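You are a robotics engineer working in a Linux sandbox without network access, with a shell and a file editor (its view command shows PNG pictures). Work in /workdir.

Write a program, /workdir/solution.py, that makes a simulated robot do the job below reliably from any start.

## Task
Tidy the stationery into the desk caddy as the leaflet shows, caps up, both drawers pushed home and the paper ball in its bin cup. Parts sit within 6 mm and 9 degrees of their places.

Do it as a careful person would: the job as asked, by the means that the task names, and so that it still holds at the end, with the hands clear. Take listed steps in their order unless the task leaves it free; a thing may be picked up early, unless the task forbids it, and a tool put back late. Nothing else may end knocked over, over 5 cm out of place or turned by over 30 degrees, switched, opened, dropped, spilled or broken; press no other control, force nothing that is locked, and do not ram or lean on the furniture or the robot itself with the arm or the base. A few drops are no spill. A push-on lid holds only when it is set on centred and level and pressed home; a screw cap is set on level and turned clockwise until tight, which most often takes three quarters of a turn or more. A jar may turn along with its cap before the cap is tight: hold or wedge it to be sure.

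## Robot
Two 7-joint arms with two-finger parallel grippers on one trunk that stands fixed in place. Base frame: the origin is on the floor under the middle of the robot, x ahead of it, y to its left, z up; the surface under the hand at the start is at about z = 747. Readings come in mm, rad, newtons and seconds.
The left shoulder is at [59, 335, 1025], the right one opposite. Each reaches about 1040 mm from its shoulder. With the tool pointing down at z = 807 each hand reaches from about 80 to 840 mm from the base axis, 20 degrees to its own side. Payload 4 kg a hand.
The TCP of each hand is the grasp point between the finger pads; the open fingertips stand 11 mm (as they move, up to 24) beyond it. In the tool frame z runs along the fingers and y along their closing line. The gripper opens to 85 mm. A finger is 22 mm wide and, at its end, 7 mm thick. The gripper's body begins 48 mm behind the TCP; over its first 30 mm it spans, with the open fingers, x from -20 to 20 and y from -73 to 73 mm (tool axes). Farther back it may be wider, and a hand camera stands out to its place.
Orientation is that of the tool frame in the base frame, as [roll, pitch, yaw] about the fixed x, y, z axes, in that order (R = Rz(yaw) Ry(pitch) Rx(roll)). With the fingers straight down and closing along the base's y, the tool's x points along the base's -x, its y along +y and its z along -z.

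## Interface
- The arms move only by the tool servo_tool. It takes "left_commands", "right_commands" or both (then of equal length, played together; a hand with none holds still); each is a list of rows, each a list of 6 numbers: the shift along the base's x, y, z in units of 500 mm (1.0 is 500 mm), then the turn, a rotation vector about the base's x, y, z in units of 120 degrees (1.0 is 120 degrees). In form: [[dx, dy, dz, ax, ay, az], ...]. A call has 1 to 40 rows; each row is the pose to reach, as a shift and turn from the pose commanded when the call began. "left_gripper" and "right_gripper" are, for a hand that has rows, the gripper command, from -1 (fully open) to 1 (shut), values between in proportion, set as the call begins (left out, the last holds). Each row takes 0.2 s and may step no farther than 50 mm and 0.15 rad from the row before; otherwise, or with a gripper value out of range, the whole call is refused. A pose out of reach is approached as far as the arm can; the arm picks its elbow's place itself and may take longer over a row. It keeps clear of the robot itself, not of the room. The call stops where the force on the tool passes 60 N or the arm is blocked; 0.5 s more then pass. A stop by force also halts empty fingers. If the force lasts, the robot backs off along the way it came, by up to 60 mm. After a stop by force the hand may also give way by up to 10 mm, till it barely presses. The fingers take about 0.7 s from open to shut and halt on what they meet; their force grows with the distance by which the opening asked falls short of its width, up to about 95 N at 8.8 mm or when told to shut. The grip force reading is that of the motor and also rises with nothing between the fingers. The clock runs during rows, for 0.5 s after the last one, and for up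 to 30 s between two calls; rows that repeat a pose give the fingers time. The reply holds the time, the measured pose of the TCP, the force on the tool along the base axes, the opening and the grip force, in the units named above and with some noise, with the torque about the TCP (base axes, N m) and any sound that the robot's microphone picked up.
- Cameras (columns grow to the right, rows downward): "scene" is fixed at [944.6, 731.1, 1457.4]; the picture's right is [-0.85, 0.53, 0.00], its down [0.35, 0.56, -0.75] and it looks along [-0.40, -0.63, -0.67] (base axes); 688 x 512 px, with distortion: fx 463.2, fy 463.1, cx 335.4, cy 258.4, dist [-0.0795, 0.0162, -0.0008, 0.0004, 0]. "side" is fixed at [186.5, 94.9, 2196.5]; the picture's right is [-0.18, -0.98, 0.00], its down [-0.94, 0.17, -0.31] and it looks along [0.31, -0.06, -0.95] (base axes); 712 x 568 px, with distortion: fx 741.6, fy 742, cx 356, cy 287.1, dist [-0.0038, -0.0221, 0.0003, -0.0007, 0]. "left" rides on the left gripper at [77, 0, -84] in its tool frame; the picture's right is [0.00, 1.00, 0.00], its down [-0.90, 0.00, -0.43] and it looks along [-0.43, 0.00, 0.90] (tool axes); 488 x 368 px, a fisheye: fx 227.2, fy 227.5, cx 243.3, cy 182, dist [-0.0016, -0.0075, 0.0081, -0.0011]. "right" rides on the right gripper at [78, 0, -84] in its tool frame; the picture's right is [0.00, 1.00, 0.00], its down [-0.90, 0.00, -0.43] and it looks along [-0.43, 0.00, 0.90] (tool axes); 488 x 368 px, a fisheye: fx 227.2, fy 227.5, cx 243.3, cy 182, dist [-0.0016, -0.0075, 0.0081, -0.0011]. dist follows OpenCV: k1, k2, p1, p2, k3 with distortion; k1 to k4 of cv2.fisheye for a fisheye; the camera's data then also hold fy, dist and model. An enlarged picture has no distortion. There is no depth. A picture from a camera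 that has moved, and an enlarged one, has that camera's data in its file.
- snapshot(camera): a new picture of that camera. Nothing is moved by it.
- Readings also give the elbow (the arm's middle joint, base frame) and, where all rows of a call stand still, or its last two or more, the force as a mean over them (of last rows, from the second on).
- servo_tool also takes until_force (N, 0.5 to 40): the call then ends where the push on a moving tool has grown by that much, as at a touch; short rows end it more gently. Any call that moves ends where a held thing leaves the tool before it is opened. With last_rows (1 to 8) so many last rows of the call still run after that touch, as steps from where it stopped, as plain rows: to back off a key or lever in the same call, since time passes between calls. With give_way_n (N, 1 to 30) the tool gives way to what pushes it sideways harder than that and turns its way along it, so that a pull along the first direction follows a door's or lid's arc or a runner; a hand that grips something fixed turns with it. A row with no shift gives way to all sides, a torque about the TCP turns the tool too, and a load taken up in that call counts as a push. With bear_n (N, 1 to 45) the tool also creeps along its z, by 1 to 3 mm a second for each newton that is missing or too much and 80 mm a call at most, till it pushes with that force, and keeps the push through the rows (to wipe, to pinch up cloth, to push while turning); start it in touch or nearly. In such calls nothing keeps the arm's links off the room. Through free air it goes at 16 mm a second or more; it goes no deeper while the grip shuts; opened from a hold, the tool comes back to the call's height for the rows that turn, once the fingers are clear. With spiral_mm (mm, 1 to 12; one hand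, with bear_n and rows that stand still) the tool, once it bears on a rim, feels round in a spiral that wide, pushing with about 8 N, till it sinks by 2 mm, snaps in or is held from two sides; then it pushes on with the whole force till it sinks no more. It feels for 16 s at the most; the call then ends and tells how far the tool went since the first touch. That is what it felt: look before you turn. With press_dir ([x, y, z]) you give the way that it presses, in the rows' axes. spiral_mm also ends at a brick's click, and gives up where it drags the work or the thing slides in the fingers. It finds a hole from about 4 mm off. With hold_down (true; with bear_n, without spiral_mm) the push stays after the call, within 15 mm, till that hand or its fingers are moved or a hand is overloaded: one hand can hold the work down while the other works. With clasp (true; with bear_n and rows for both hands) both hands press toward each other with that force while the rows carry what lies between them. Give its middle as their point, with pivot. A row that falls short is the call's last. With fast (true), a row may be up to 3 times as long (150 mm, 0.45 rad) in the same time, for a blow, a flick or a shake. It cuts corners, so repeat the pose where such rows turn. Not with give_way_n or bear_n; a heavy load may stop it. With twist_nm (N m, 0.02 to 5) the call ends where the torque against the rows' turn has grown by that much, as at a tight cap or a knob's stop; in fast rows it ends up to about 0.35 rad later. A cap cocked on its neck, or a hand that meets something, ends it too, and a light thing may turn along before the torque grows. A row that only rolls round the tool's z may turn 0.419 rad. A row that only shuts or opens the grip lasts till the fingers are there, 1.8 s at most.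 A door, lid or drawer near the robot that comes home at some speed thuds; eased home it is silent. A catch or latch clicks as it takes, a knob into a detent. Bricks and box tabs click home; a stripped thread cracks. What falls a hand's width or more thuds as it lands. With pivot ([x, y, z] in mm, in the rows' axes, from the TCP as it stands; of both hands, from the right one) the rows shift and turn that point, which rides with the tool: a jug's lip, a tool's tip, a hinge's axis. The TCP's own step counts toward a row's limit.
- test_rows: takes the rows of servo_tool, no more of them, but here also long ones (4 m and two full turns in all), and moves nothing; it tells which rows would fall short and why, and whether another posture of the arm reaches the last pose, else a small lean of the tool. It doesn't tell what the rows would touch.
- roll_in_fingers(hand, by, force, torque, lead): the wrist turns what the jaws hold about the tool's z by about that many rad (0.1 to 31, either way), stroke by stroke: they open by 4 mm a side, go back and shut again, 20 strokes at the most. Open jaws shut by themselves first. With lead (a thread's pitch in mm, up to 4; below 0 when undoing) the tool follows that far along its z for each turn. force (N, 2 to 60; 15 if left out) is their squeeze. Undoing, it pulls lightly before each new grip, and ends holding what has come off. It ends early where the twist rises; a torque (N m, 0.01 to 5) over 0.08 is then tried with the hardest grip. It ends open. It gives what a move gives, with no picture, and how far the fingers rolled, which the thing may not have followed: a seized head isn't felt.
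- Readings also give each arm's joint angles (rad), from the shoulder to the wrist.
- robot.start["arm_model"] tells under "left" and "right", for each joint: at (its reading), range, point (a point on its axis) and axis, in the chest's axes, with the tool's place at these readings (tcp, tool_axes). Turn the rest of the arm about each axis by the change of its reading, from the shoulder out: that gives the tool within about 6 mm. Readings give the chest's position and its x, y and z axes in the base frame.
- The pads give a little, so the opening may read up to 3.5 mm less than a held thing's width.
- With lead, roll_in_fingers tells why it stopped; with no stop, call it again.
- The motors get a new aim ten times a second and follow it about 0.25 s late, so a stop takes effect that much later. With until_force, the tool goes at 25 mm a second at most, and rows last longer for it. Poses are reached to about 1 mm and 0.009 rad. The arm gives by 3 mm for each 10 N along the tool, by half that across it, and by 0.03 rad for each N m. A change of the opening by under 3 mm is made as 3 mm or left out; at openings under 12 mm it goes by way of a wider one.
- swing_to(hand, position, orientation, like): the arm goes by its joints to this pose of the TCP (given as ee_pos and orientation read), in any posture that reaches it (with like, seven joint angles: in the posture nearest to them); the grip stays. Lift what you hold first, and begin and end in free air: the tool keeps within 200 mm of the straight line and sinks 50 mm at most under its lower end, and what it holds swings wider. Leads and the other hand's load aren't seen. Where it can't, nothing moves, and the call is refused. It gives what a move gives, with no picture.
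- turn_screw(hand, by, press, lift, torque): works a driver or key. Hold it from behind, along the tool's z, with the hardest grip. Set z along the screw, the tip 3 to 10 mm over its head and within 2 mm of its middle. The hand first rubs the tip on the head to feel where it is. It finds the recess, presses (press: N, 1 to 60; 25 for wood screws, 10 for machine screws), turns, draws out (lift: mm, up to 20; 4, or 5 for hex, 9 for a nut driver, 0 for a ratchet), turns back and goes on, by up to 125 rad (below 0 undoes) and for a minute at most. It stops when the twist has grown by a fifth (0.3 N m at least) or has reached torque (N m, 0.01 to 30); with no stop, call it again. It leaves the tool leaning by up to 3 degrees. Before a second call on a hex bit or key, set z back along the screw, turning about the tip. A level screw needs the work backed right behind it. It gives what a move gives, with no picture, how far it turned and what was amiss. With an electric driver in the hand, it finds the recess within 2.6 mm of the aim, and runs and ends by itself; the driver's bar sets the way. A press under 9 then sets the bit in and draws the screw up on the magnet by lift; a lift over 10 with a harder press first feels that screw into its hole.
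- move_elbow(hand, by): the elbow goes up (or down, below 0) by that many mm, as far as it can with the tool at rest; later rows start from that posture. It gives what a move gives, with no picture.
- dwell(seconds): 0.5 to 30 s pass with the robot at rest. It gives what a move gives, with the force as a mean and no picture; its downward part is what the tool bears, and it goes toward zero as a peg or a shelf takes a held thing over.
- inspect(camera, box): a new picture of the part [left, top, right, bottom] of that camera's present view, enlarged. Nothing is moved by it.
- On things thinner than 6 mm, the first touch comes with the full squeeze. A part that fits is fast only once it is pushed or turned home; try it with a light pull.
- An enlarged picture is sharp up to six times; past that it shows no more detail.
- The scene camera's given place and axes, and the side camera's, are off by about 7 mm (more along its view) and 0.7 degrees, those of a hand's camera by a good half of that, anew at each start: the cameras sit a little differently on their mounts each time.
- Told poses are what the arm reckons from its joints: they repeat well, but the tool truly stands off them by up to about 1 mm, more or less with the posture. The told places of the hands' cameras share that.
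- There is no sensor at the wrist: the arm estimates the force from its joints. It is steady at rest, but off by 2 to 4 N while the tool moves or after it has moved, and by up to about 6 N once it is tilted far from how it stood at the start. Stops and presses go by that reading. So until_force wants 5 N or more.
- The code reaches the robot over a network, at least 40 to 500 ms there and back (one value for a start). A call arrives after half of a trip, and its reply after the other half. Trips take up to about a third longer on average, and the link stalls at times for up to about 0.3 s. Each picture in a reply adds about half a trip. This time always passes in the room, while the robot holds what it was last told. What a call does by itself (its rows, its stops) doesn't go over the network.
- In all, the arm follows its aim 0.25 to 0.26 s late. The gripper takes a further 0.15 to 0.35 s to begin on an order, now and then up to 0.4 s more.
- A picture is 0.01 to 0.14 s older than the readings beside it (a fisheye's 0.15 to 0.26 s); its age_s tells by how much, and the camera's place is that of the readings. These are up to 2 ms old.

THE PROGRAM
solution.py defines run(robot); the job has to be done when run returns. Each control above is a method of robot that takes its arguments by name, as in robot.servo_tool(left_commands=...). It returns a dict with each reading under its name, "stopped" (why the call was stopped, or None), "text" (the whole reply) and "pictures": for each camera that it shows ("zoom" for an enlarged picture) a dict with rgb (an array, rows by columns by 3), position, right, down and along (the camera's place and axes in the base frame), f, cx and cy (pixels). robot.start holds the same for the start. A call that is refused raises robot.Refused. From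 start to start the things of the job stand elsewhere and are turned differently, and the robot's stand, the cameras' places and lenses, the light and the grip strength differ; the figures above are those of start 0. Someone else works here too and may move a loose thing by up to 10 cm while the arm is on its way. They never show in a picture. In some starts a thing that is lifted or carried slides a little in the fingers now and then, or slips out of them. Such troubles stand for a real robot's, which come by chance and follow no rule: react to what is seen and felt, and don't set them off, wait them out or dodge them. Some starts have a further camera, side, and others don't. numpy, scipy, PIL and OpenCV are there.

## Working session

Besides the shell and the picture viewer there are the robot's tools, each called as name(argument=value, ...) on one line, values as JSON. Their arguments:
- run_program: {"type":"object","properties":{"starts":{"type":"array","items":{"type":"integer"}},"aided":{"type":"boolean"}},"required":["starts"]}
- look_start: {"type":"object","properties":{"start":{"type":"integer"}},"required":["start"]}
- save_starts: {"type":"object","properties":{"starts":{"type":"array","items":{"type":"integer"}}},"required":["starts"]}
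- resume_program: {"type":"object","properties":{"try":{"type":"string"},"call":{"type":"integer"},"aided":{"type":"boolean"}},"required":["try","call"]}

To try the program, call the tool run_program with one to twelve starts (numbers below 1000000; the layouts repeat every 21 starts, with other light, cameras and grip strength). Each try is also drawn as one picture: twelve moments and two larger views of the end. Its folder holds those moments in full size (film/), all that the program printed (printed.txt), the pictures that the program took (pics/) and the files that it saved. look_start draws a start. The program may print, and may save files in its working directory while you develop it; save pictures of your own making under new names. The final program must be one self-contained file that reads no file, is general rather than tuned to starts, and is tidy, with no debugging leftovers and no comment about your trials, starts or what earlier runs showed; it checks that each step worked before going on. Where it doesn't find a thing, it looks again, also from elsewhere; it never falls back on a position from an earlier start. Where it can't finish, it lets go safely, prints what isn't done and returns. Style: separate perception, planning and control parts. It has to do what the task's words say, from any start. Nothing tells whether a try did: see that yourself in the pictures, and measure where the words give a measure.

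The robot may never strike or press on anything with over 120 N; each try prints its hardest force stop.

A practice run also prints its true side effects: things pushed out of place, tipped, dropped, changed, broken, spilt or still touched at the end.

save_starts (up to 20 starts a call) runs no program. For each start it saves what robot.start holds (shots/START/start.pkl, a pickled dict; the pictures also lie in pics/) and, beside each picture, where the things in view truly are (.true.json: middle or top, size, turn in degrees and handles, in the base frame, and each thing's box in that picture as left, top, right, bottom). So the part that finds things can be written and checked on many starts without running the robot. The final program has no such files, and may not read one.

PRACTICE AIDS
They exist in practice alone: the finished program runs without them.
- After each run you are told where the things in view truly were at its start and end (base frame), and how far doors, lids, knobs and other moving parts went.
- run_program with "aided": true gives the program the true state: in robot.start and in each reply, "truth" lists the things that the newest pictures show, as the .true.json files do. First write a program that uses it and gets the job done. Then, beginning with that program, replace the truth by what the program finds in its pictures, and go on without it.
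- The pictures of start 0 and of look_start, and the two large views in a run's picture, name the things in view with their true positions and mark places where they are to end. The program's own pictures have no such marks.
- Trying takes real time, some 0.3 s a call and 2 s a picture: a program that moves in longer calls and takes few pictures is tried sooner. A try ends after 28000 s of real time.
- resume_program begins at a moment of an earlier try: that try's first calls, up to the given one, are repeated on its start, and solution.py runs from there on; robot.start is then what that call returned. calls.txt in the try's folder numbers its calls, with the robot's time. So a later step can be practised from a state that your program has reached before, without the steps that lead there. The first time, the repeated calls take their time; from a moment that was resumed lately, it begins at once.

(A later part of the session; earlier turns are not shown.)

```bash
cd /workdir && wc -l src/*.py && cat src/32_search.py
```

```text
    19 src/00_head.py
   151 src/10_geometry.py
   134 src/20_shape.py
   417 src/22_kit.py
   332 src/30_fit.py
   203 src/32_search.py
   146 src/40_arm.py
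    86 src/42_grips.py
   306 src/44_plan.py
   107 src/46_route.py
   278 src/60_hands.py
   293 src/70_scout.py
   291 src/80_job.py
  2763 total
def agreement(thing, poses, shifts, views):
    """Roughly how well the views agree with the thing at each of the poses moved by each of the shifts."""
    shape, scale = thing.shape, thing.scale
    edges = shape.edges[::len(shape.edges) // 130 + 1]
    sums = np.zeros((4, len(poses), len(shifts)))
    for view in views:
        eyes = apply(inverse(poses), [view.eye - shifts.mean(0)]) / scale
        points, weight = outline(edges, eyes)
        order = np.argsort(-weight, 1)[:, :np.count_nonzero(weight, 1).max()]
        points, weight = np.take_along_axis(points, order[..., None], 1), np.take_along_axis(weight, order, 1)
        world = apply(poses, points * scale)
        middle = world + shifts.mean(0)
        ahead = edges[order, 3:6] @ np.swapaxes(poses[:, :3, :3], 1, 2)
        tangent = view.project(middle + ahead)[0] - view.project(middle)[0]
        direction = np.rint(np.arctan2(tangent[..., 0], -tangent[..., 1]) * 8 / np.pi).astype(int) % 8
        near, seen = view.read(view.edges, world[:, None] + shifts[:, None], direction[:, None])
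        sums[:2] += np.sum(near * weight[:, None], -1), np.sum(seen * weight[:, None], -1) + 0.1 * weight.sum(1)[:, None]
        for colour in set(shape.colours):
            patches = shape.patches[shape.colours == colour]
            patches = patches[::len(patches) // 40 + 1]
            facing = np.sum(patches[:, 3:] * unit(eyes - patches[:, :3]), -1)[:, None] > 0.25
            like, seen = view.read(view.likeness(colour), apply(poses, patches[:, :3] * scale)[:, None] + shifts[:, None])
            sums[2:] += np.sum(like * facing, -1), np.sum(seen * facing, -1)
    return sums[0] / (sums[1] + 1) * sums[2] / (sums[3] + 1)


def promising(thing, spots, views, others):
    """Which of the spots have the thing's colour and some edges about them in the views that show them."""
    votes, voters = np.zeros((2, len(spots)))
    across = int(np.ptp(thing.shape.solids.bounds(), axis=0).min() * 0.5) + 12
    for view in views:
        like = cv2.blur(cv2.dilate(view.likeness(thing.shape.colour), np.ones((9, 9))), (across, across))
        busy = cv2.blur(view.slopes[0], (across + 16, across + 16))
        sign, seen = view.read(np.uint8(255) * ((like > 50) & (busy > 0.05)), spots)
        seen[seen] = view.shows(spots[seen], others)
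        votes += sign * seen
        voters += seen
    return votes > 0.6 * voters


def sightings(thing, views, others, low, high, level, ups):
    """The likeliest poses, best first, for the thing resting on a level top between two corners."""
    step = 4.0 + thing.radius / 50
    scored = []
    for up in ups:
        upright = abs(up[2]) > 0.9
        count = 1 if upright and thing.kind.turns == ROUND else int(np.clip(1.2 * thing.radius, 36, 90))
        poses = thing.resting(up, np.arange(count) * 2 * np.pi / count)
        height = thing.shape.solids.placed(poses[0], thing.scale).bounds()[1][2]
        lift = EZ * min(0.6 * height, 50)
        spots = grid(np.arange(low[0], high[0], step), np.arange(low[1], high[1], step), [level])
        for shifts in cells(spots[promising(thing, spots + lift, views, others)], 12 * step):
            scores = agreement(thing, poses, shifts, best_views(shifts.mean(0) + lift, views, others))
            scored += peaks(scores, poses, shifts)
    return distinct(thing, best_first(scored))


def haunts(thing, views, others, low, high, count):
    """So many points between two corners round which the views show most of the thing's colour beside edges."""
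    spots = grid(*(np.arange(a, b, 6.0) for a, b in zip(low, high)))
    extents = np.sort(np.ptp(thing.shape.solids.bounds(), axis=0))
    signs = []
    for view in views:
        busy = cv2.dilate(cv2.blur(view.slopes[0], (3, 3)), np.ones((9, 9)))
        signs.append(cv2.GaussianBlur(view.likeness(thing.shape.colour) * busy, (0, 0), extents[1:].mean() / 5))
    for hiding, keep in ((False, 40 * count), (True, count)):
        sums, seers = np.zeros((2, len(spots)))
        for view, sign in zip(views, signs):
            shares, seen = view.read(sign, spots)
            seen = view.shows(spots, others) if hiding else seen
            sums += np.log(shares + 0.02) * seen
            seers += seen
        scores = np.where(seers > 1, (sums - 1) / (seers + 0.3), -np.inf)
        if hiding:
            scores[others.clearance(as_balls(spots)) < extents[0] / 2 - 6] = -np.inf
        spots = spots[np.argsort(-scores)[:min(keep, np.count_nonzero(scores > -3))]]
    return spots


def tumbles(thing, views, others, low, high):
    """The likeliest poses, best first, for the thing lying any way up with its middle between two corners."""
    rng, centre = np.random.default_rng(0), thing.shape.centre * thing.scale
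    count = 1 if thing.kind.crumpled else 150 if thing.kind.turns == ROUND else 1200
    spins = frame(Rotation.random(count, random_state=rng).as_matrix() if count > 1 else [np.eye(3)]) @ frame(None, -centre)
    spots, scored = haunts(thing, views, others, low, high, min(500000 // count, 3000)), []
    for shifts in cells(spots, 48):
        near = best_views(shifts.mean(0), views, others)
        for poses in np.array_split(spins, count // 200 + 1):
            scored += peaks(agreement(thing, poses, shifts, near), poses, shifts)

    def climbed(pose, step):
        middle = apply(pose, [centre])[0]
        turns = Rotation.from_rotvec(rng.normal(0, 1.6 * step / thing.radius, (24, 3)) * (np.arange(24) > 0)[:, None])
        poses, shifts = frame(turns.as_matrix()[:count], middle) @ shifted(pose, -middle), step * grid(*[(-1, 0, 1)] * 3)
        score, pose = best_first(peaks(agreement(thing, poses, shifts, best_views(middle, views, others)), poses, shifts))[0]
        skin = thing.skin(pose)
        return score * np.mean(np.minimum(others.clearance(skin), skin[:, 2] - low[2]) > -2 * step) ** 2, pose

    for step, keep in ((4, 150), (3.5, 80), (3, 40), (2.5, 25), (2, 16), (1.5, 16)):
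        scored = [climbed(pose, step) for pose in distinct(thing, best_first(scored), (8, 15), keep)]
    return distinct(thing, best_first(scored), (8, 15), 10)


def cells(spots, size):
    """The spots in groups that each lie within a cube of that size."""
    keys = spots // size
    return [spots[np.all(keys == key, 1)] for key in np.unique(keys, axis=0)]


def best_first(scored):
    return sorted(scored, key=lambda entry: -entry[0])


def peaks(scores, poses, shifts):
    """Score and pose for the best shift of each pose, and for the best pose at each of the better shifts."""
    pairs = {*enumerate(scores.argmax(1)), *((scores[:, j].argmax(), j) for j in np.argsort(-scores.max(0))[:30])}
    return [(scores[i, j], shifted(poses[i], shifts[j])) for i, j in sorted(pairs)]


def slips(thing, tool, views):
    """The likeliest poses, best first, for a held thing that has slid or turned between the pads."""
    spins = frame(turn(EY, np.radians(np.arange(-90, 91, 5))))
    poses = tool @ spins @ inverse(tool) @ thing.pose
    shifts = grid(np.arange(-28, 29, 4), [0], np.arange(-28, 29, 4)) @ tool[:3, :3].T
    return distinct(thing, best_first(peaks(agreement(thing, poses, shifts, views), poses, shifts)), (6, 8), 4)


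def shoves(thing, views):
    """The likeliest poses, best first, for a resting thing that has shifted or turned a little."""
    poses = frame(turn(EZ, np.radians(np.arange(-20, 21, 5))), thing.middle) @ shifted(thing.pose, -thing.middle)
    shifts = grid(np.arange(-24, 25, 3), np.arange(-24, 25, 3), [0])
    return distinct(thing, best_first(peaks(agreement(thing, poses, shifts, views), poses, shifts)), (6, 8), 3)


def best_views(point, views, others, count=3):
    """The views that show a point nearest to their middle."""
    showing = [view for view in views if view.shows(point[None], others)[0]]
    return sorted(showing, key=lambda view: np.abs(view.project(point)[0] - view.size / 2).max())[:count]


def likeness_gap(thing, poses, other):
    """How far poses (..., 4, 4) of a thing are from another one (mm, degrees), turns that look alike aside."""
    middle = [thing.shape.centre * thing.scale]
    distance = np.linalg.norm(apply(poses, middle) - apply(other, middle), axis=(-2, -1))
    if thing.kind.turns == ROUND:
        cosine = poses[..., :3, 2] @ other[:3, 2]
    else:
        cosine = (np.einsum("...ij,tij->...t", poses[..., :3, :3], (other @ thing.kind.twins)[:, :3, :3]).max(-1) - 1) / 2
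    return distance, np.degrees(np.arccos(np.clip(cosine, -1, 1)))


def distinct(thing, ranked, apart=(14, 25), count=6):
    """The best of the scored poses that differ from one another by so many mm or degrees."""
    poses, kept = np.array([pose for score, pose in ranked if score >= 0.5 * ranked[0][0]]), []
    while len(poses) and len(kept) < count:
        kept.append(poses[0])
        distances, angles = likeness_gap(thing, poses, poses[0])
        poses = poses[(distances > apart[0]) | (angles > apart[1])]
    return kept


def common_points(views):
    """Points in the room that two neighbouring views both show."""
    sift, points = cv2.SIFT_create(1500, contrastThreshold=0.02), []
    marks = [sift.detectAndCompute(view.image.mean(-1).astype(np.uint8), None) for view in views]
    for (a, (spots_a, codes_a)), (b, (spots_b, codes_b)) in itertools.combinations(zip(views, marks), 2):
        base = b.eye - a.eye
        if not 60 < np.linalg.norm(base) < 260 or min(len(spots_a), len(spots_b)) < 8:
            continue
        pairs = [m for m, n in cv2.BFMatcher().knnMatch(codes_a, codes_b, 2) if m.distance < 0.8 * n.distance]
        first = a.rays(np.reshape([spots_a[m.queryIdx].pt for m in pairs], (-1, 2)))
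        second = b.rays(np.reshape([spots_b[m.trainIdx].pt for m in pairs], (-1, 2)))
        across = np.cross(first, second)
        reach = np.sum(np.cross(base, second) * across, 1) / (np.sum(across ** 2, 1) + 1e-9)
        met = (np.abs(unit(across) @ base) < 6) & (reach > 120) & (reach < 900)
        points += list((a.eye + reach[:, None] * first)[met])
    return np.reshape(points, (-1, 3))


def find_leaflet(views, level):
    """The leaflet's leaning board, with the stand behind it, as a solid."""
    points = common_points(views)
    points = points[(points[:, 2] > level + 15) & (points[:, 2] < level + 330)]
    board, rng = points[:0], np.random.default_rng(0)
    for _ in range(600 if len(points) > 12 else 0):
        a, b, c = points[rng.choice(len(points), 3, replace=False)]
        normal = unit(np.cross(b - a, c - a))
        on = points[np.abs((points - a) @ normal) < 5]
        if 0.2 < abs(normal[2]) < 0.85 and len(on) > len(board):
            board = on
    if len(board) < 25:
        raise Setback("the leaflet isn't to be seen")
    centre = board.mean(0)
    normal = np.linalg.svd(board - centre, full_matrices=False)[2][2]
    normal *= np.sign(normal[2])
    along = unit(np.cross(EZ, normal))
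    up = np.cross(normal, along)
    places = np.sort((board - centre) @ along)
    run = max(np.split(places, np.flatnonzero(np.diff(places) > 60) + 1), key=len)
    margin = max(30, (430 - np.ptp(run)) / 1.5)
    foot, top = (level + np.array([0, 295]) - centre[2]) / up[2]
    slab = block((run[0] - margin, foot - 10, -180), (run[-1] + margin, top, 4))
    return slab.placed(frame(np.c_[along, up, normal], centre))
```

```bash
cd /workdir && cat src/70_scout.py
```

```text
# ======================================================================================
# The job
# ======================================================================================

class Scout:
    """Moves the hand cameras about to find the things and to keep the beliefs about them true."""

    SURE = 0.45     # the grade from which a thing counts as found
    GONE = 0.28     # the support under which a thing isn't where it is expected
    SEARCH_ORDER = ("punch", "stapler", "memo block", "staple box", "paste stick", "green marker", "orange marker",
                    "black drawer", "tape", "grey drawer", "correction fluid", "paper ball")
    AREA = np.array([(300, -720), (980, 700)])

    def __init__(self, hands, mover, desk):
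        self.hands, self.mover, self.desk = hands, mover, desk
        self.outlooks = itertools.cycle(((0, 480), (-50, 420), (30, 450)))

    def look(self, points, sought, wish, sides=SIDES, distances=(230, 300, 400), staying=0.0):
        sides = [side for side in sides if not self.mover.holds(side)]
        return self.hands.zoom(self.mover.face(points, sought, wish, sides, distances, staying), points)

    def survey(self):
        """Overlapping views of the desk from above, each time from other places."""
        views, (ahead, height) = [], next(self.outlooks)
        for side in (side for side in SIDES if not self.mover.holds(side)):
            arm = self.hands.arms[side]
            for x, y, tilt in ((480, 80, 15), (720, 80, 28), (720, 240, 28), (720, 400, 28), (480, 400, 15), (480, 240, 15)):
                axes = turn(EX, arm.outward * y / 2700) @ turn(EY, ahead / height - np.radians(tilt)) @ np.diag([1.0, -1, -1])
                eye = np.array([x + ahead, arm.outward * y, self.desk.level + height])
                self.mover.go(side, [frame(axes, eye - axes @ arm.camera[:3, 3])])
                views.append(self.hands.picture(side, (144, 10, 344, 210), height + 20))
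        return views

    def explore(self):
        """Finds the leaflet, the caddy and the parts, and how the cameras truly sit."""
        desk, tiles = self.desk, self.survey()
        for camera in self.hands.cameras.values():
            camera.white = np.median([view.image[::8, ::8] for view in tiles if view.camera is camera], (0, 1, 2))
        desk.leaflet = find_leaflet(tiles, desk.level)
        self.find_caddy(tiles)
        desk.fence([desk.caddy], 120)
        self.calibrate()
        parts, grades = sorted(desk.parts, key=lambda part: self.SEARCH_ORDER.index(part.kind.name)), {}
        for part in parts:
            part.scale = desk.caddy.scale
            for grades[part], part.pose in next(self.candidates(part, tiles, self.AREA))[:1]:
                part.known = True
            dev_note('tiles', part, round(grades.get(part, 0), 2))  #DEV
        doubtful = [part for part in parts if grades.get(part, 0) < 0.6 or part.kind.name in self.SEARCH_ORDER[-2:]]
        desk.fence([desk.caddy, *(part for part in parts if part not in doubtful)], 120)
        for part in doubtful:
            if not (part.known and self.examine(part)):
                self.search(part, tiles, self.AREA)
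        desk.fence([desk.caddy, *desk.loose()])

    def find_caddy(self, tiles):
        desk, ranked = self.desk, []
        for pose in sightings(desk.caddy, tiles, desk.leaflet, *self.AREA, desk.level, [EZ])[:3]:
            guess = Thing(desk.caddy.kind, pose)
            views = [view for view in tiles if view.shows(guess.middle[None], desk.leaflet)[0]]
            fit([guess], views, {guess: doubt(10, (0.5, 0.5, 3), 0.03)} | fresh_errors(views, 2, 0.3),
                desk.leaflet, (8, 5, 3, 1.5))
            ranked.append((grade(guess, views, desk.leaflet), guess))
            fresh_errors(views)
        dev_note('caddy', None, [round(c[0], 2) for c in ranked])  #DEV
        if not ranked:
            raise Setback("the caddy isn't to be seen")
        best = best_first(ranked)[0][1]
        desk.caddy.pose, desk.caddy.scale = best.pose, best.scale
        desk.caddy.known = desk.caddy.oriented = True

    def calibrate(self):
        """Measures the caddy, the desk's height and the cameras' mounts together, from widely differing views."""
        desk, caddy, views = self.desk, self.desk.caddy, []
        for side in SIDES[::-1]:
            own = []
            for distances in ((330, 400), (450, 520), (300, 360), (380, 480)):
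                own.append(self.look(caddy.outside(), [caddy], unlike(own, caddy.middle), [side], distances, 9))
            self.mover.park(side, caddy.pose)
            views += own
        score = fit_mounts(caddy, views, desk.leaflet)
        dev_note('calibrated', caddy, round(score, 2), caddy.pose[2, 3].round(1), [step_between(np.eye(4), c.pose) * [1, 1, 1, 57, 57, 57] for c in self.hands.cameras.values()])  #DEV
        dev_show('cal', [caddy], views, desk.leaflet)  #DEV
        if score < 0.5:
            for camera in self.hands.cameras.values():
                camera.pose = np.eye(4)
            raise Setback("the views of the caddy don't agree")
        desk.level = apply(caddy.pose, grid((-85, 85), (-65, 65), [0]) * caddy.scale)[:, 2].min()

    def others(self, thing):
        """The solids that may hide a thing."""
        return self.desk.solids(thing, grow=0.5)

    def rank(self, thing, poses, views, reaches=(4, 2, 1, 0.5), measure=grade):
        """Each pose of a resting thing fitted to the views, with its grade, the best first."""
        others, ranked = self.others(thing), []
        for pose in poses:
            guess = Thing(thing.kind, pose, thing.scale)
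            seen = views if len(views) < 5 else best_views(guess.middle, views, others, 4)
            tilt = 2.0 if guess.solids().bounds()[0][2] > self.desk.level + 3 else 0.2
            likely = doubt(5, 6) if guess.askew else doubt((5, 5, 0.7), (tilt, tilt, 6))
            fit([guess], seen, {guess: likely} | fresh_errors(seen), others, reaches)
            ranked.append((measure(guess, seen, others), guess.pose))
            fresh_errors(seen)
        return best_first(ranked)

    def guesses(self, thing, views, area):
        """Batches of likely poses: flat on the desk, the usual side up first; any way up; flat on the caddy."""
        desk, others, ups = self.desk, self.others(thing), thing.kind.ups
        yield sightings(thing, views, others, *area, desk.level, ups[:1])
        if thing is not desk.caddy:
            yield sightings(thing, views, others, *area, desk.level, ups[1:])
            yield tumbles(thing, views, others, *np.c_[area, (desk.level, desk.level + 140)])
            top = np.clip(np.array(desk.caddy.solids().bounds())[:, :2], *area)
            for height in (CADDY_TOP, TRAY, FLOOR):
                yield sightings(thing, views, others, *top, desk.level + height * thing.scale, ups)

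    def candidates(self, thing, views, area):
        """Batches of graded poses at which a thing may rest, neither afloat nor inside another thing."""
        for poses in self.guesses(thing, views, area):
            yield [entry for entry in self.rank(thing, poses, views, (4, 2, 1.2)) if self.desk.bears(thing, entry[1])]

    def examine(self, thing):
        """Looks closely at a resting thing, settles its pose and which way round it lies; gives whether it is there."""
        first = unlike([], thing.middle) if thing.oriented else along_axis(np.cross(EZ, thing.lengthwise), 45)
        views = [self.look(thing.outside(8), [thing], first)]
        while True:
            views.append(self.look(thing.outside(8), [thing], unlike(views, thing.middle)))
            if thing.oriented:
                ranked = self.rank(thing, [thing.pose], views, measure=support)
                if ranked[0][0] < 0.65:
                    ranked += self.rank(thing, [thing.pose], views, (1.5, 0.8, 0.5), support)
                    ranked = best_first(ranked + self.rank(thing, shoves(thing, views), views, measure=support))[:1]
            else:
                ranked = best_first((score + 0.05 * min(pose[2, 2], 0), pose)
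                                    for score, pose in self.rank(thing, thing.nearby(), views))
                ranked = [ranked[0], *(entry for entry in ranked if likeness_gap(thing, entry[1], ranked[0][1])[1] > 90)]
            best, thing.pose = ranked[0]
            dev_note('examine', thing, thing.oriented, [round(c[0], 2) for c in ranked[:6]], round(np.degrees(np.arccos(thing.pose[2, 2].clip(-1, 1)))))  #DEV
            clear = best > self.SURE and all(other < best - 0.04 for other, _ in ranked[1:])
            if clear or len(views) == 4 or best < 0.6 * self.SURE:
                dev_show('examine', [thing], views, self.others(thing))  #DEV
                thing.known = thing.oriented = best > self.SURE
                thing.strayed &= not thing.known
                return thing.known

    def search(self, thing, views, area):
        """Examines the poses that the views suggest for a thing, the convincing ones at once; gives whether it is found."""
        last, ranked = thing.pose, []
        thing.known = thing.oriented = False
        dev_search(self, thing, views, area)  #DEV

        def confirmed(pose):
            thing.pose, thing.known = pose, True
            if not self.examine(thing):
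                thing.pose = last
            return thing.known

        for batch in self.candidates(thing, views, area):
            dev_note('search', None, thing.kind.name, [(round(c[0], 2), Thing(thing.kind, c[1]).middle.round(), round(np.degrees(np.arccos(c[1][2, 2].clip(-1, 1))))) for c in batch[:3]])  #DEV
            if batch and batch[0][0] > 0.7 and confirmed(batch.pop(0)[1]):
                return True
            ranked += [entry for entry in batch if entry[0] > 0.2]
        return any(map(confirmed, distinct(thing, best_first(ranked))))

    def find(self, thing):
        """Finds a thing that isn't where it was thought to be: near there first, then anywhere."""
        if thing.strayed:
            place, reach = np.r_[thing.middle[:2], self.desk.level + 15], 100 + min(thing.radius, 60)
            points, views = place + reach * grid((-1, 0, 1), (-1, 0, 1), [0]), []
            for _ in range(3):
                views.append(self.look(points, [self.desk.caddy], from_above(unlike(views, place)), distances=(390, 450)))
            if self.search(thing, views, np.array([place[:2] - reach, place[:2] + reach])):
                return
        if not self.search(thing, self.survey(), self.AREA):
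            thing.strayed = False
            raise Setback(f"the {thing.kind.name} isn't to be seen")

    def locate(self, thing):
        """Makes sure of a resting thing's pose, seeking it if it has gone."""
        if thing.known and not self.examine(thing):
            thing.lose()
        if not thing.known:
            self.find(thing)
        if thing is self.desk.caddy:
            self.desk.follow_caddy()

    def recall(self):
        """Finds again whatever has strayed."""
        for thing in [self.desk.caddy, *self.desk.parts]:
            if thing.strayed:
                self.locate(thing)

    def glance(self, thing, side):
        """A resting thing's pose as one camera sees it from where it is; None if the thing isn't there."""
        view = self.hands.zoom(side, thing.outside(6))
        score, pose = self.rank(thing, [thing.pose], [view], (3, 1.5, 0.8), support)[0]
        distance, angle = likeness_gap(thing, pose, thing.pose)
        dev_note('glance', thing, round(score, 2), round(distance, 1), round(angle, 1))  #DEV
        dev_show('glance', [Thing(thing.kind, pose, thing.scale)], [view], self.others(thing))  #DEV
        return pose if score > self.GONE and distance < 2.5 + 4 * score and angle < 6 else None

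    def audit(self, part):
        """Checks those things round a part and round the caddy that the cameras can see from where they are."""
        desk = self.desk
        for thing in [desk.caddy, *desk.loose()]:
            near = min(np.linalg.norm(thing.middle - site.middle) for site in (part, desk.caddy)) < 260
            sides = [side for side in SIDES if self.mover.unseen(side, thing.outside(3), thing) < 0.3]
            if thing is not part and near and sides and all(self.glance(thing, side) is None for side in sides):
                self.locate(thing)

    def widened(self, view):
        """A view just taken, and one of the whole caddy from the same place."""
        return [view, self.hands.zoom(view.camera.side, self.desk.caddy.outside())]

    def measure_held(self, watching=False, caddy=False):
        """Measures how the part sits in the hand: by its own camera and, if `watching`, by the other one too.

        With `caddy`, the caddy is measured in the same views. Gives how far the part had slid (mm, degrees).
        """
        hands, desk, hold = self.hands, self.desk, self.mover.hold
        part, tool = hold.part, hands.pose(hold.side)
        things, points = ([part, desk.caddy], np.r_[part.outside(3), desk.mouth(part)]) if caddy else ([part], part.outside(8))
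        views = [hands.zoom(hold.side, points)]
        if watching:
            views.append(self.look(points, [part], across_grip(tool, views[0].eye - points.mean(0)), staying=-0.4))
        if caddy:
            views = [each for view in views for each in self.widened(view)]

        def fitted(thing, pose, others):
            for each in things:
                each.pose = pose if each is thing else others[each]
            doubts = fresh_errors(views)
            if not part.kind.crumpled:
                doubts[part] = doubt((3, 0.5, 3), (0.6, 4, 0.6), axes=tool[:3, :3])
            if caddy:
                doubts[desk.caddy] = doubt((1.5, 1.5, 0.3), (0.05, 0.05, 0.5))
            fit(things, views, doubts, desk.solids(*things), (3, 1.5, 0.8, 0.5))
            return support(thing, views, self.others(thing)), thing.pose

        def settle(thing, expected, rivals):
            """Fits a thing where it is expected and, if that isn't convincing, at rival poses; gives the support."""
            before = {each: each.pose for each in things}
            score, pose = fitted(thing, expected, before)
            if score > 0.6 or thing.kind.crumpled:
                return score
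            thing.pose = expected
            ranked = [(score + 0.05, pose), *(fitted(thing, rival, before) for rival in rivals())]
            return fitted(thing, best_first(ranked)[0][1], before)[0]

        expected = tool @ hold.inside
        settle(part, expected, lambda: slips(part, tool, views))
        caddy_gone = caddy and settle(desk.caddy, desk.caddy.pose, lambda: shoves(desk.caddy, views)) < self.GONE
        hold.inside = inverse(tool) @ part.pose
        desk.follow_caddy()
        dev_note('held', part, round(support(part, views, self.others(part)), 2), step_between(expected, part.pose) * [1, 1, 1, 57, 57, 57], caddy and round(support(desk.caddy, views, self.others(desk.caddy)), 2))  #DEV
        dev_show('held', things, views, desk.solids(*things))  #DEV
        self.mover.check_hold()
        if caddy_gone:
            desk.caddy.strayed = True
            raise Setback("the caddy isn't where it was")
        return likeness_gap(part, expected, part.pose)

    def measure_drawer(self, drawer):
        """Measures a drawer in its bay together with the caddy."""
        desk, points = self.desk, self.desk.mouth(drawer)
        views = self.widened(self.look(points, [drawer], along_axis(desk.caddy.pose[:3, 0], 55)))
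        views += self.widened(self.look(points, [drawer], unlike(views, points.mean(0))))
        doubts = {drawer: doubt((0.6, 3, 0.4), (0.4, 0.3, 0.6), axes=desk.caddy.pose[:3, :3]),
                  desk.caddy: doubt((2, 2, 0.3), (0.05, 0.05, 1))} | fresh_errors(views)
        fit([drawer, desk.caddy], views, doubts, desk.solids(drawer, desk.caddy), (4, 2, 1, 0.5))
        desk.settle(drawer)
        desk.follow_caddy()
        dev_note('drawer', drawer, np.round(desk.offset(drawer), 1), round(support(drawer, views, self.others(drawer)), 2))  #DEV
        dev_show('drawer', [drawer, desk.caddy], views, desk.solids(drawer, desk.caddy))  #DEV

    def review(self):
        """Looks over the caddy once more; a part that has left its place no longer counts as put away."""
        desk, caddy = self.desk, self.desk.caddy
        self.locate(caddy)
        points, views = np.r_[caddy.outside(), caddy.middle + [80 * EZ]], []
        for _ in range(3):
            views.append(self.look(points, [caddy, *desk.parts], from_above(unlike(views, caddy.middle)), distances=(400,)))
        for part in (part for part in desk.parts if part.seated):
            if part.kind.slides:
                self.measure_drawer(part)
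                continue
            score, pose = self.rank(part, [part.pose], views, (3, 1.5, 0.8), support)[0]
            dev_note('review', part, round(score, 2), np.round(likeness_gap(part, pose, part.pose), 1))  #DEV
            if score < self.SURE or likeness_gap(part, pose, part.pose)[0] > 3:
                self.locate(part)
                desk.settle(part)
        dev_show('review', desk.parts, views, caddy.solids())  #DEV
```

```bash
cd /workdir && cat src/44_plan.py
```

```text
@dataclass
class Stop:
    """A pose at which a part is taken up or let go, with the offsets by which it leaves there."""
    pose: np.ndarray
    cost: float = 0.0
    out: float = None     # in the caddy: how far short of its seat
    lane: np.ndarray = None


@dataclass
class Reach:
    """One hand at one stop."""
    stop: Stop
    side: str
    tool: np.ndarray
    width: float


@dataclass
class Hold:
    """A part in a hand, with its pose in the tool's frame."""
    side: str
    part: Thing
    inside: np.ndarray
    width: float


class Planner:
    """Finds how to get a part to a goal, by way of the desk where one grip can't do it."""

    REGRIP = 2.5

    def __init__(self, arms, desk):
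        self.arms, self.desk = arms, desk
        self._grips = {}

    def grips(self, part):
        if part not in self._grips:
            self._grips[part] = all_grips(part)
        return self._grips[part]

    def seats(self, part):
        """The stops in the caddy. A drawer may be let go part way in, the ball above the cup's floor."""
        return [Stop(self.desk.seat(part, out), 0.01 * out, out) for out in part.kind.outs]

    def spots(self, part, shunned, count=12):
        """Free places on the desk that both hands reach well, spread apart and away from the shunned solids."""
        desk = self.desk
        hull = cv2.convexHull(desk.ground.astype(np.float32))
        points = grid(np.arange(360, 760, 20), np.arange(-540, 541, 20), [desk.level + 15])
        points = points[[cv2.pointPolygonTest(hull, tuple(point[:2]), True) > -30 for point in points]]
        room, apart = (solids.clearance(as_balls(points, part.radius), most)
                       for solids, most in ((desk.obstacles(part), 90), (shunned, 120)))
        costs = 0.008 * (90 - room) + 0.02 * (120 - apart) + 0.001 * np.linalg.norm(points[:, :2] - (500, 0), axis=1)
        chosen = []
        for i in np.argsort(costs):
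            spread = all(np.linalg.norm(points[i] - points[j]) > 75 for j in chosen)
            if min(room[i], apart[i]) > 4 and len(chosen) < count and spread:
                chosen.append(i)
        return points[chosen] - 15 * EZ, costs[chosen]

    def rests(self, part, shunned=Solids()):
        """The stops at which a part may be set down on the desk."""
        kind, stops = part.kind, []
        spots, costs = self.spots(part, shunned)
        level = kind.slides and part.pose[2, 2] > 0.9
        for rank, up in enumerate(kind.ups[:1 if level else kind.steady]):
            count = 12 // min(kind.turns, 12) if abs(up[2]) else 12
            for pose in part.resting(up, np.arange(count) * np.pi / 6):
                stops += [Stop(shifted(pose, spot), cost + 0.3 * (rank > 0)) for spot, cost in zip(spots, costs)]
        return stops

    def lane(self, part, stop, ignored=()):
        """The offsets along which a part leaves a stop for free air; None if something stands in that way."""
        desk, corners = self.desk, [np.zeros(3)]
        if stop.out is not None:
            corners.append(desk.way(part) * (part.kind.depth * part.scale - stop.out + 14))
        around, skin = desk.obstacles(part, *ignored), part.skin(stop.pose)
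        for rise in range(0 if corners[-1][2] else 45, 150, 15):
            top = corners[-1] + rise * EZ
            if around.clearance(skin + np.r_[top, 0]).min() > 10:
                break
        lane = np.array(corners + [top])
        if stop.out is not None:
            swept = skin + as_balls(along(lane, 12))[:, None]
            seated = [other for other in desk.parts if other.seated]
            if desk.solids(part, desk.caddy, *seated, *ignored).clearance(swept).min() < 5:
                return None
        return lane

    def rate(self, arm, tools, widths, lane, solids, opening=2 * GAP, floors=0.8):
        """Postures at the lane's end and their costs, for a hand that works at each of the tool poses."""
        joints, costs = np.zeros((len(tools), 2 * len(arm.SWIVELS), 7)), np.full((len(tools), 2 * len(arm.SWIVELS)), np.inf)
        back = -tools[:, None, :3, 2] * np.linspace(0, BACK_OFF, 4)[:, None] * (opening > 0)
        offsets = np.broadcast_to(along(lane, 18), (len(tools),) + along(lane, 18).shape)
        room, alive = np.full(len(tools), 8.0), np.arange(len(tools))
        for extra, shifts in ((opening, back[:, :1]), (opening, back[:, 1:]), (0, offsets)):
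            balls = carried(tools[alive], hand_balls(widths[alive] + extra))[:, None] + as_balls(shifts[alive])[:, :, None]
            floor = np.min(balls[..., 2] - balls[..., 3], (1, 2), initial=np.inf) - self.desk.level
            room[alive] = np.minimum(room[alive], solids.clearance(balls, 8).min((1, 2), initial=8))
            alive = alive[(room[alive] > 0.8) & (floor > np.broadcast_to(floors, len(tools))[alive])]
        if len(alive):
            poses = [shifted(tools[alive], shift) for shift in (back[alive, -1], *lane)]
            found, strains = (np.array(column) for column in zip(*map(arm.postures, poses)))
            strain = strains.max(0) + 0.3 * np.ptp(found, axis=0).max(-1) ** 2
            strain[np.ptp(found, axis=0).max(-1) > 1.1] = np.inf
            strain[solids.clearance(arm.link_balls(found[1])[1], 15).min(-1) < 12] = np.inf
            joints[alive], costs[alive] = found[-1], strain + 1.5 * (1 - room[alive, None] / 8) ** 2
        return joints, costs

    def guess(self, part, grips, stops):
        """A lower bound on the cost of each twin of each grip of each hand at each stop."""
        held = part.kind.twins[:, None] @ grips.tools
        low = carried(held, hand_balls(grips.widths)[:, LOWEST] + grips.floors[:, None, None] * (0, 0, 0, 1))
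        bounds = np.full((len(stops), len(self.arms)) + held.shape[:2], np.inf, np.float32)
        for bound, stop in zip(bounds, stops):
            down = held[..., :3, 2] @ -stop.pose[2, :3]
            fit_ = down > -0.1
            fit_[fit_] = np.min(low[fit_] @ np.r_[stop.pose[2, :3], -1], -1) + stop.pose[2, 3] > self.desk.level
            tools = stop.pose @ held[fit_]
            for row, arm in zip(bound, self.arms.values()):
                span = np.linalg.norm(arm.wrist(tools) - arm.shoulder, axis=-1)
                row[fit_] = np.where(span < arm.reach, 0.8 * (1 - down[fit_]) + (span / arm.reach) ** 12, np.inf)
            yield bound

    def push(self, drawer, stroke, ignored=()):
        """The cost, the side and the pose of the tool with shut fingers that best push a drawer home over a stroke."""
        desk = self.desk
        tools, way = desk.seat(drawer) @ pushes(drawer), desk.way(drawer)
        heights = tools[:, 2, 3] + fingertip(0) * tools[:, 2, 2] - desk.level
        lane = np.array([np.zeros(3), stroke * way, stroke * way + 50 * EZ])
        costs = [self.rate(arm, tools, np.zeros(len(tools)), lane, desk.obstacles(drawer, *ignored), 0)[1].min(-1)
                 + 1.5 * np.abs(0.3 + tools[:, :3, 2] @ way) + 0.03 * heights for arm in self.arms.values()]
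        hand, best = np.unravel_index(np.argmin(costs), np.shape(costs))
        return np.min(costs), list(self.arms)[hand], tools[best]

    def effort(self, part, ignored=()):
        """What it would cost to get a part into its seat if the ignored parts weren't there."""
        reaches, cost = self.plan(part, self.seats(part), ignored=ignored)
        if reaches and part.kind.slides:
            cost += self.push(part, reaches[-1].stop.out + 12, ignored)[0]
        return cost

    def blockers(self, part):
        """The fewest loose parts that have to go before a part can get to its seat; None if that doesn't help."""
        if np.isfinite(self.effort(part)):
            return []
        mouth = self.desk.seat(part, 100)[:3, 3]
        going = sorted((other for other in self.desk.loose() if other is not part),
                       key=lambda other: -min(np.linalg.norm(other.middle - site) for site in (mouth, part.middle)))
        cost = self.effort(part, going)
        if not np.isfinite(cost):
            return None
        for other in list(going):
            fewer = [each for each in going if each is not other]
            if self.effort(part, fewer) <= cost + self.REGRIP + 1:
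                going = fewer
        return going[::-1]

    def awkwardness(self, poses):
        """By how many mm the work at the caddy would be too far off, or too near the leaflet, at each of the poses."""
        desk = self.desk
        points = apply(poses, np.r_[grid((-75, 75), (-45, 45), [50]), grid((-30, 30), [FRONT - 90], [20])])
        shoulders = np.array([arm.shoulder for arm in self.arms.values()])
        spans = np.linalg.norm(points[:, :, None, :2] - shoulders[:, :2], axis=-1)
        room = (desk.leaflet + desk.unseen).clearance(as_balls(points), 130)
        return np.max([spans.min(-1) - 800, spans.max(-1) - 960, 125 - room], (0, 2))

    def haul(self):
        """The poses through which to drag the caddy to a handier place, by the least way and past the fewest parts."""
        desk, caddy = self.desk, self.desk.caddy
        cup = apply(caddy.pose, [np.r_[CUP, 0] * caddy.scale])[0]
        moves = grid(np.arange(-240, 81, 20), np.arange(-200, 201, 20), [0], np.radians(np.arange(-90, 91, 10)))
        moves = moves[:, None] * np.linspace(0, 1, 7)[:, None]
        paths = frame(turn(EZ, moves[..., 3]), cup + moves[..., :3]) @ shifted(caddy.pose, -cup)
        costs = np.linalg.norm(apply(paths[:, -1], [caddy.shape.centre])[:, 0] - caddy.middle, axis=1) / 50
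        costs += 2 * np.abs(moves[:, -1, 3]) + self.awkwardness(paths[:, -1]).clip(0) / 8
        best = np.argsort(costs)[:120]
        costs = costs[best] + [1.5 * len(self.swept(path)[0]) for path in paths[best]]
        return paths[best[costs.argmin()]]

    def swept(self, path):
        """The loose parts that lie in the room that the caddy needs along a path, and that room."""
        solids = sum((self.desk.caddy.shape.solids.placed(pose, self.desk.caddy.scale) for pose in path[1:]),
                     self.desk.footprint(path[-1]))
        return [part for part in self.desk.loose() if solids.clearance(part.skin(part.pose), 9).min() < 8], solids

    def handle(self, path):
        """The side, and the tool's pose in the caddy's frame, that best drag the caddy along a path."""
        desk, grips = self.desk, cup_grips(self.desk.caddy)
        riding, widths = [part for part in desk.parts if part.seated], np.full(len(grips), CUP_WALL)
        lane, costs = np.array([np.zeros(3), 10 * EZ]), []
        for arm in self.arms.values():
            rated = [self.rate(arm, path[0] @ grips, widths, lane, desk.obstacles(desk.caddy))]
            rated += [self.rate(arm, pose @ grips, widths, lane, desk.obstacles(desk.caddy, *riding)) for pose in path[3::3]]
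            joints, strains = (np.array(column) for column in zip(*rated))
            costs.append(np.min(strains.max(0) + 0.3 * np.ptp(joints, axis=0).max(-1) ** 2, -1) + grips[:, 2, 2])
        if not np.isfinite(np.min(costs)):
            raise Setback("no hand can drag the caddy")
        hand, best = np.unravel_index(np.argmin(costs), np.shape(costs))
        return list(self.arms)[hand], grips[best]

    def plan(self, part, goals, hold=None, ignored=()):
        """The reaches, in turn taking up and letting go, that bring the part to one of the goals, and their cost."""
        if not goals:
            return None, np.inf
        grips, solids = self.grips(part), self.desk.obstacles(part, *ignored)
        if hold:
            grips = grips + Grips(inverse(hold.inside)[None], [hold.width], [0.0], [-2.0])
        search = Regrips(self, part, grips, solids, ignored)
        start = None if hold else search.add([Stop(part.pose)])[0]
        first = np.full((len(self.arms), len(grips.costs)), np.inf if hold else 0.0)
        if hold:
            first[list(self.arms).index(hold.side), -1] = 0
        ends = search.add(goals)
        reaches, cost = search.best(start, first.ravel(), [], ends)
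        if cost > self.REGRIP + 3:
            between = search.add(self.rests(part))
            reaches, cost = search.best(start, first.ravel(), between, ends)
        return reaches, cost


def along(corners, step):
    """Points at most a step apart on the lines through the corners."""
    pieces = [np.linspace(a, b, int(np.linalg.norm(b - a) / step) + 2)[1:] for a, b in zip(corners, corners[1:])]
    return np.concatenate([corners[:1], *pieces])


class Regrips:
    """A cheapest-way search over stops and holds (a hand with a grip) that checks only what it comes to use."""

    def __init__(self, planner, part, grips, solids, ignored):
        self.planner, self.part, self.grips, self.solids, self.ignored = planner, part, grips, solids, ignored
        self.stops = []
        self.costs = np.zeros((0, len(planner.arms) * len(grips.costs)), np.float32)
        self.twins = np.zeros(self.costs.shape, np.int8)     # the best twin, or -1 while unchecked
        self.hold_costs = np.tile(grips.costs, len(planner.arms)).astype(np.float32)
        self.bounds = []

    def add(self, stops):
        costs = [bound.min(1).ravel() for bound in self.planner.guess(self.part, self.grips, stops)]
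        self.costs = np.r_[self.costs, np.reshape(costs, (-1, self.costs.shape[1]))]
        self.twins = np.r_[self.twins, np.full((len(stops), self.costs.shape[1]), -1, np.int8)]
        self.stops += stops
        return list(range(len(self.stops) - len(stops), len(self.stops)))

    def check(self, index, holds):
        """Replaces the guessed costs of some holds at a stop by the true ones."""
        stop, count = self.stops[index], len(self.grips.costs)
        if stop.lane is None:
            stop.lane = self.planner.lane(self.part, stop, self.ignored)
        if stop.lane is None:
            self.costs[index], self.twins[index] = np.inf, 0
            return
        bounds = next(self.planner.guess(self.part, self.grips, [stop]))
        for hand, arm in enumerate(self.planner.arms.values()):
            grips = holds[holds // count == hand] % count
            costs = bounds[hand][:, grips]
            twin, column = np.nonzero(np.isfinite(costs))
            tools = stop.pose @ self.part.kind.twins[twin] @ self.grips.tools[grips[column]]
            costs[twin, column] += self.planner.rate(arm, tools, self.grips.widths[grips[column]], stop.lane,
                                                     self.solids, floors=self.grips.floors[grips[column]])[1].min(-1)
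            self.costs[index, hand * count + grips] = costs.min(0)
            self.twins[index, hand * count + grips] = costs.argmin(0)

    def cheapest(self, start, first, between, ends):
        """The cheapest chain as things are known: its links (stop, hold, cost of each hold there) and its cost."""
        fixed = np.array([stop.cost for stop in self.stops], np.float32)[:, None]
        so_far = [(first if start is None else self.costs[start]) + self.hold_costs]
        arrivals, middle = [], self.costs[between]
        for _ in range(3 if between else 0):
            arrivals.append((so_far[-1] + middle).min(1, keepdims=True) + fixed[between] + self.planner.REGRIP)
            so_far.append((arrivals[-1] + middle).min(0) + self.hold_costs)
        totals = np.array(so_far)[:, None] + (self.costs[ends] + fixed[ends])
        layer, end, hold = np.unravel_index(totals.argmin(), totals.shape)
        links = [(ends[end], hold, totals[layer, end])]
        for layer in range(layer, 0, -1):
            row = np.argmin(arrivals[layer - 1][:, 0] + middle[:, hold])
            links.append((between[row], hold, links[-1][2] - so_far[layer] + middle[row] + self.hold_costs))
            hold = np.argmin(so_far[layer - 1] + middle[row])
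            links.append((between[row], hold, so_far[layer - 1] + middle[row]))
        if start is not None:
            links.append((start, hold, links[-1][2]))
        return links[::-1], totals.min()

    def best(self, start, first, between, ends):
        for _ in range(400):
            with np.errstate(invalid="ignore"):
                links, cost = self.cheapest(start, first, between, ends)
            unchecked = [link for link in links if self.twins[link[:2]] < 0]
            if not np.isfinite(cost):
                break
            if not unchecked:
                return [self.reach(index, hold) for index, hold, _ in links], float(cost)
            outer = [link for link in unchecked if link[0] not in between]
            for index, hold, merits in outer or unchecked:
                open_ = np.flatnonzero((self.twins[index] < 0) & np.isfinite(merits))
                batch = (300 if outer else 60) // int(np.sqrt(self.part.kind.turns))
                self.check(index, np.union1d(open_[np.argsort(merits[open_])[:batch]], [hold]))
        return None, np.inf

    def reach(self, index, hold):
        hand, grip = divmod(hold, len(self.grips.costs))
        stop = self.stops[index]
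        tool = stop.pose @ self.part.kind.twins[self.twins[index, hold]] @ self.grips.tools[grip]
        return Reach(stop, list(self.planner.arms)[hand], tool, self.grips.widths[grip])
```

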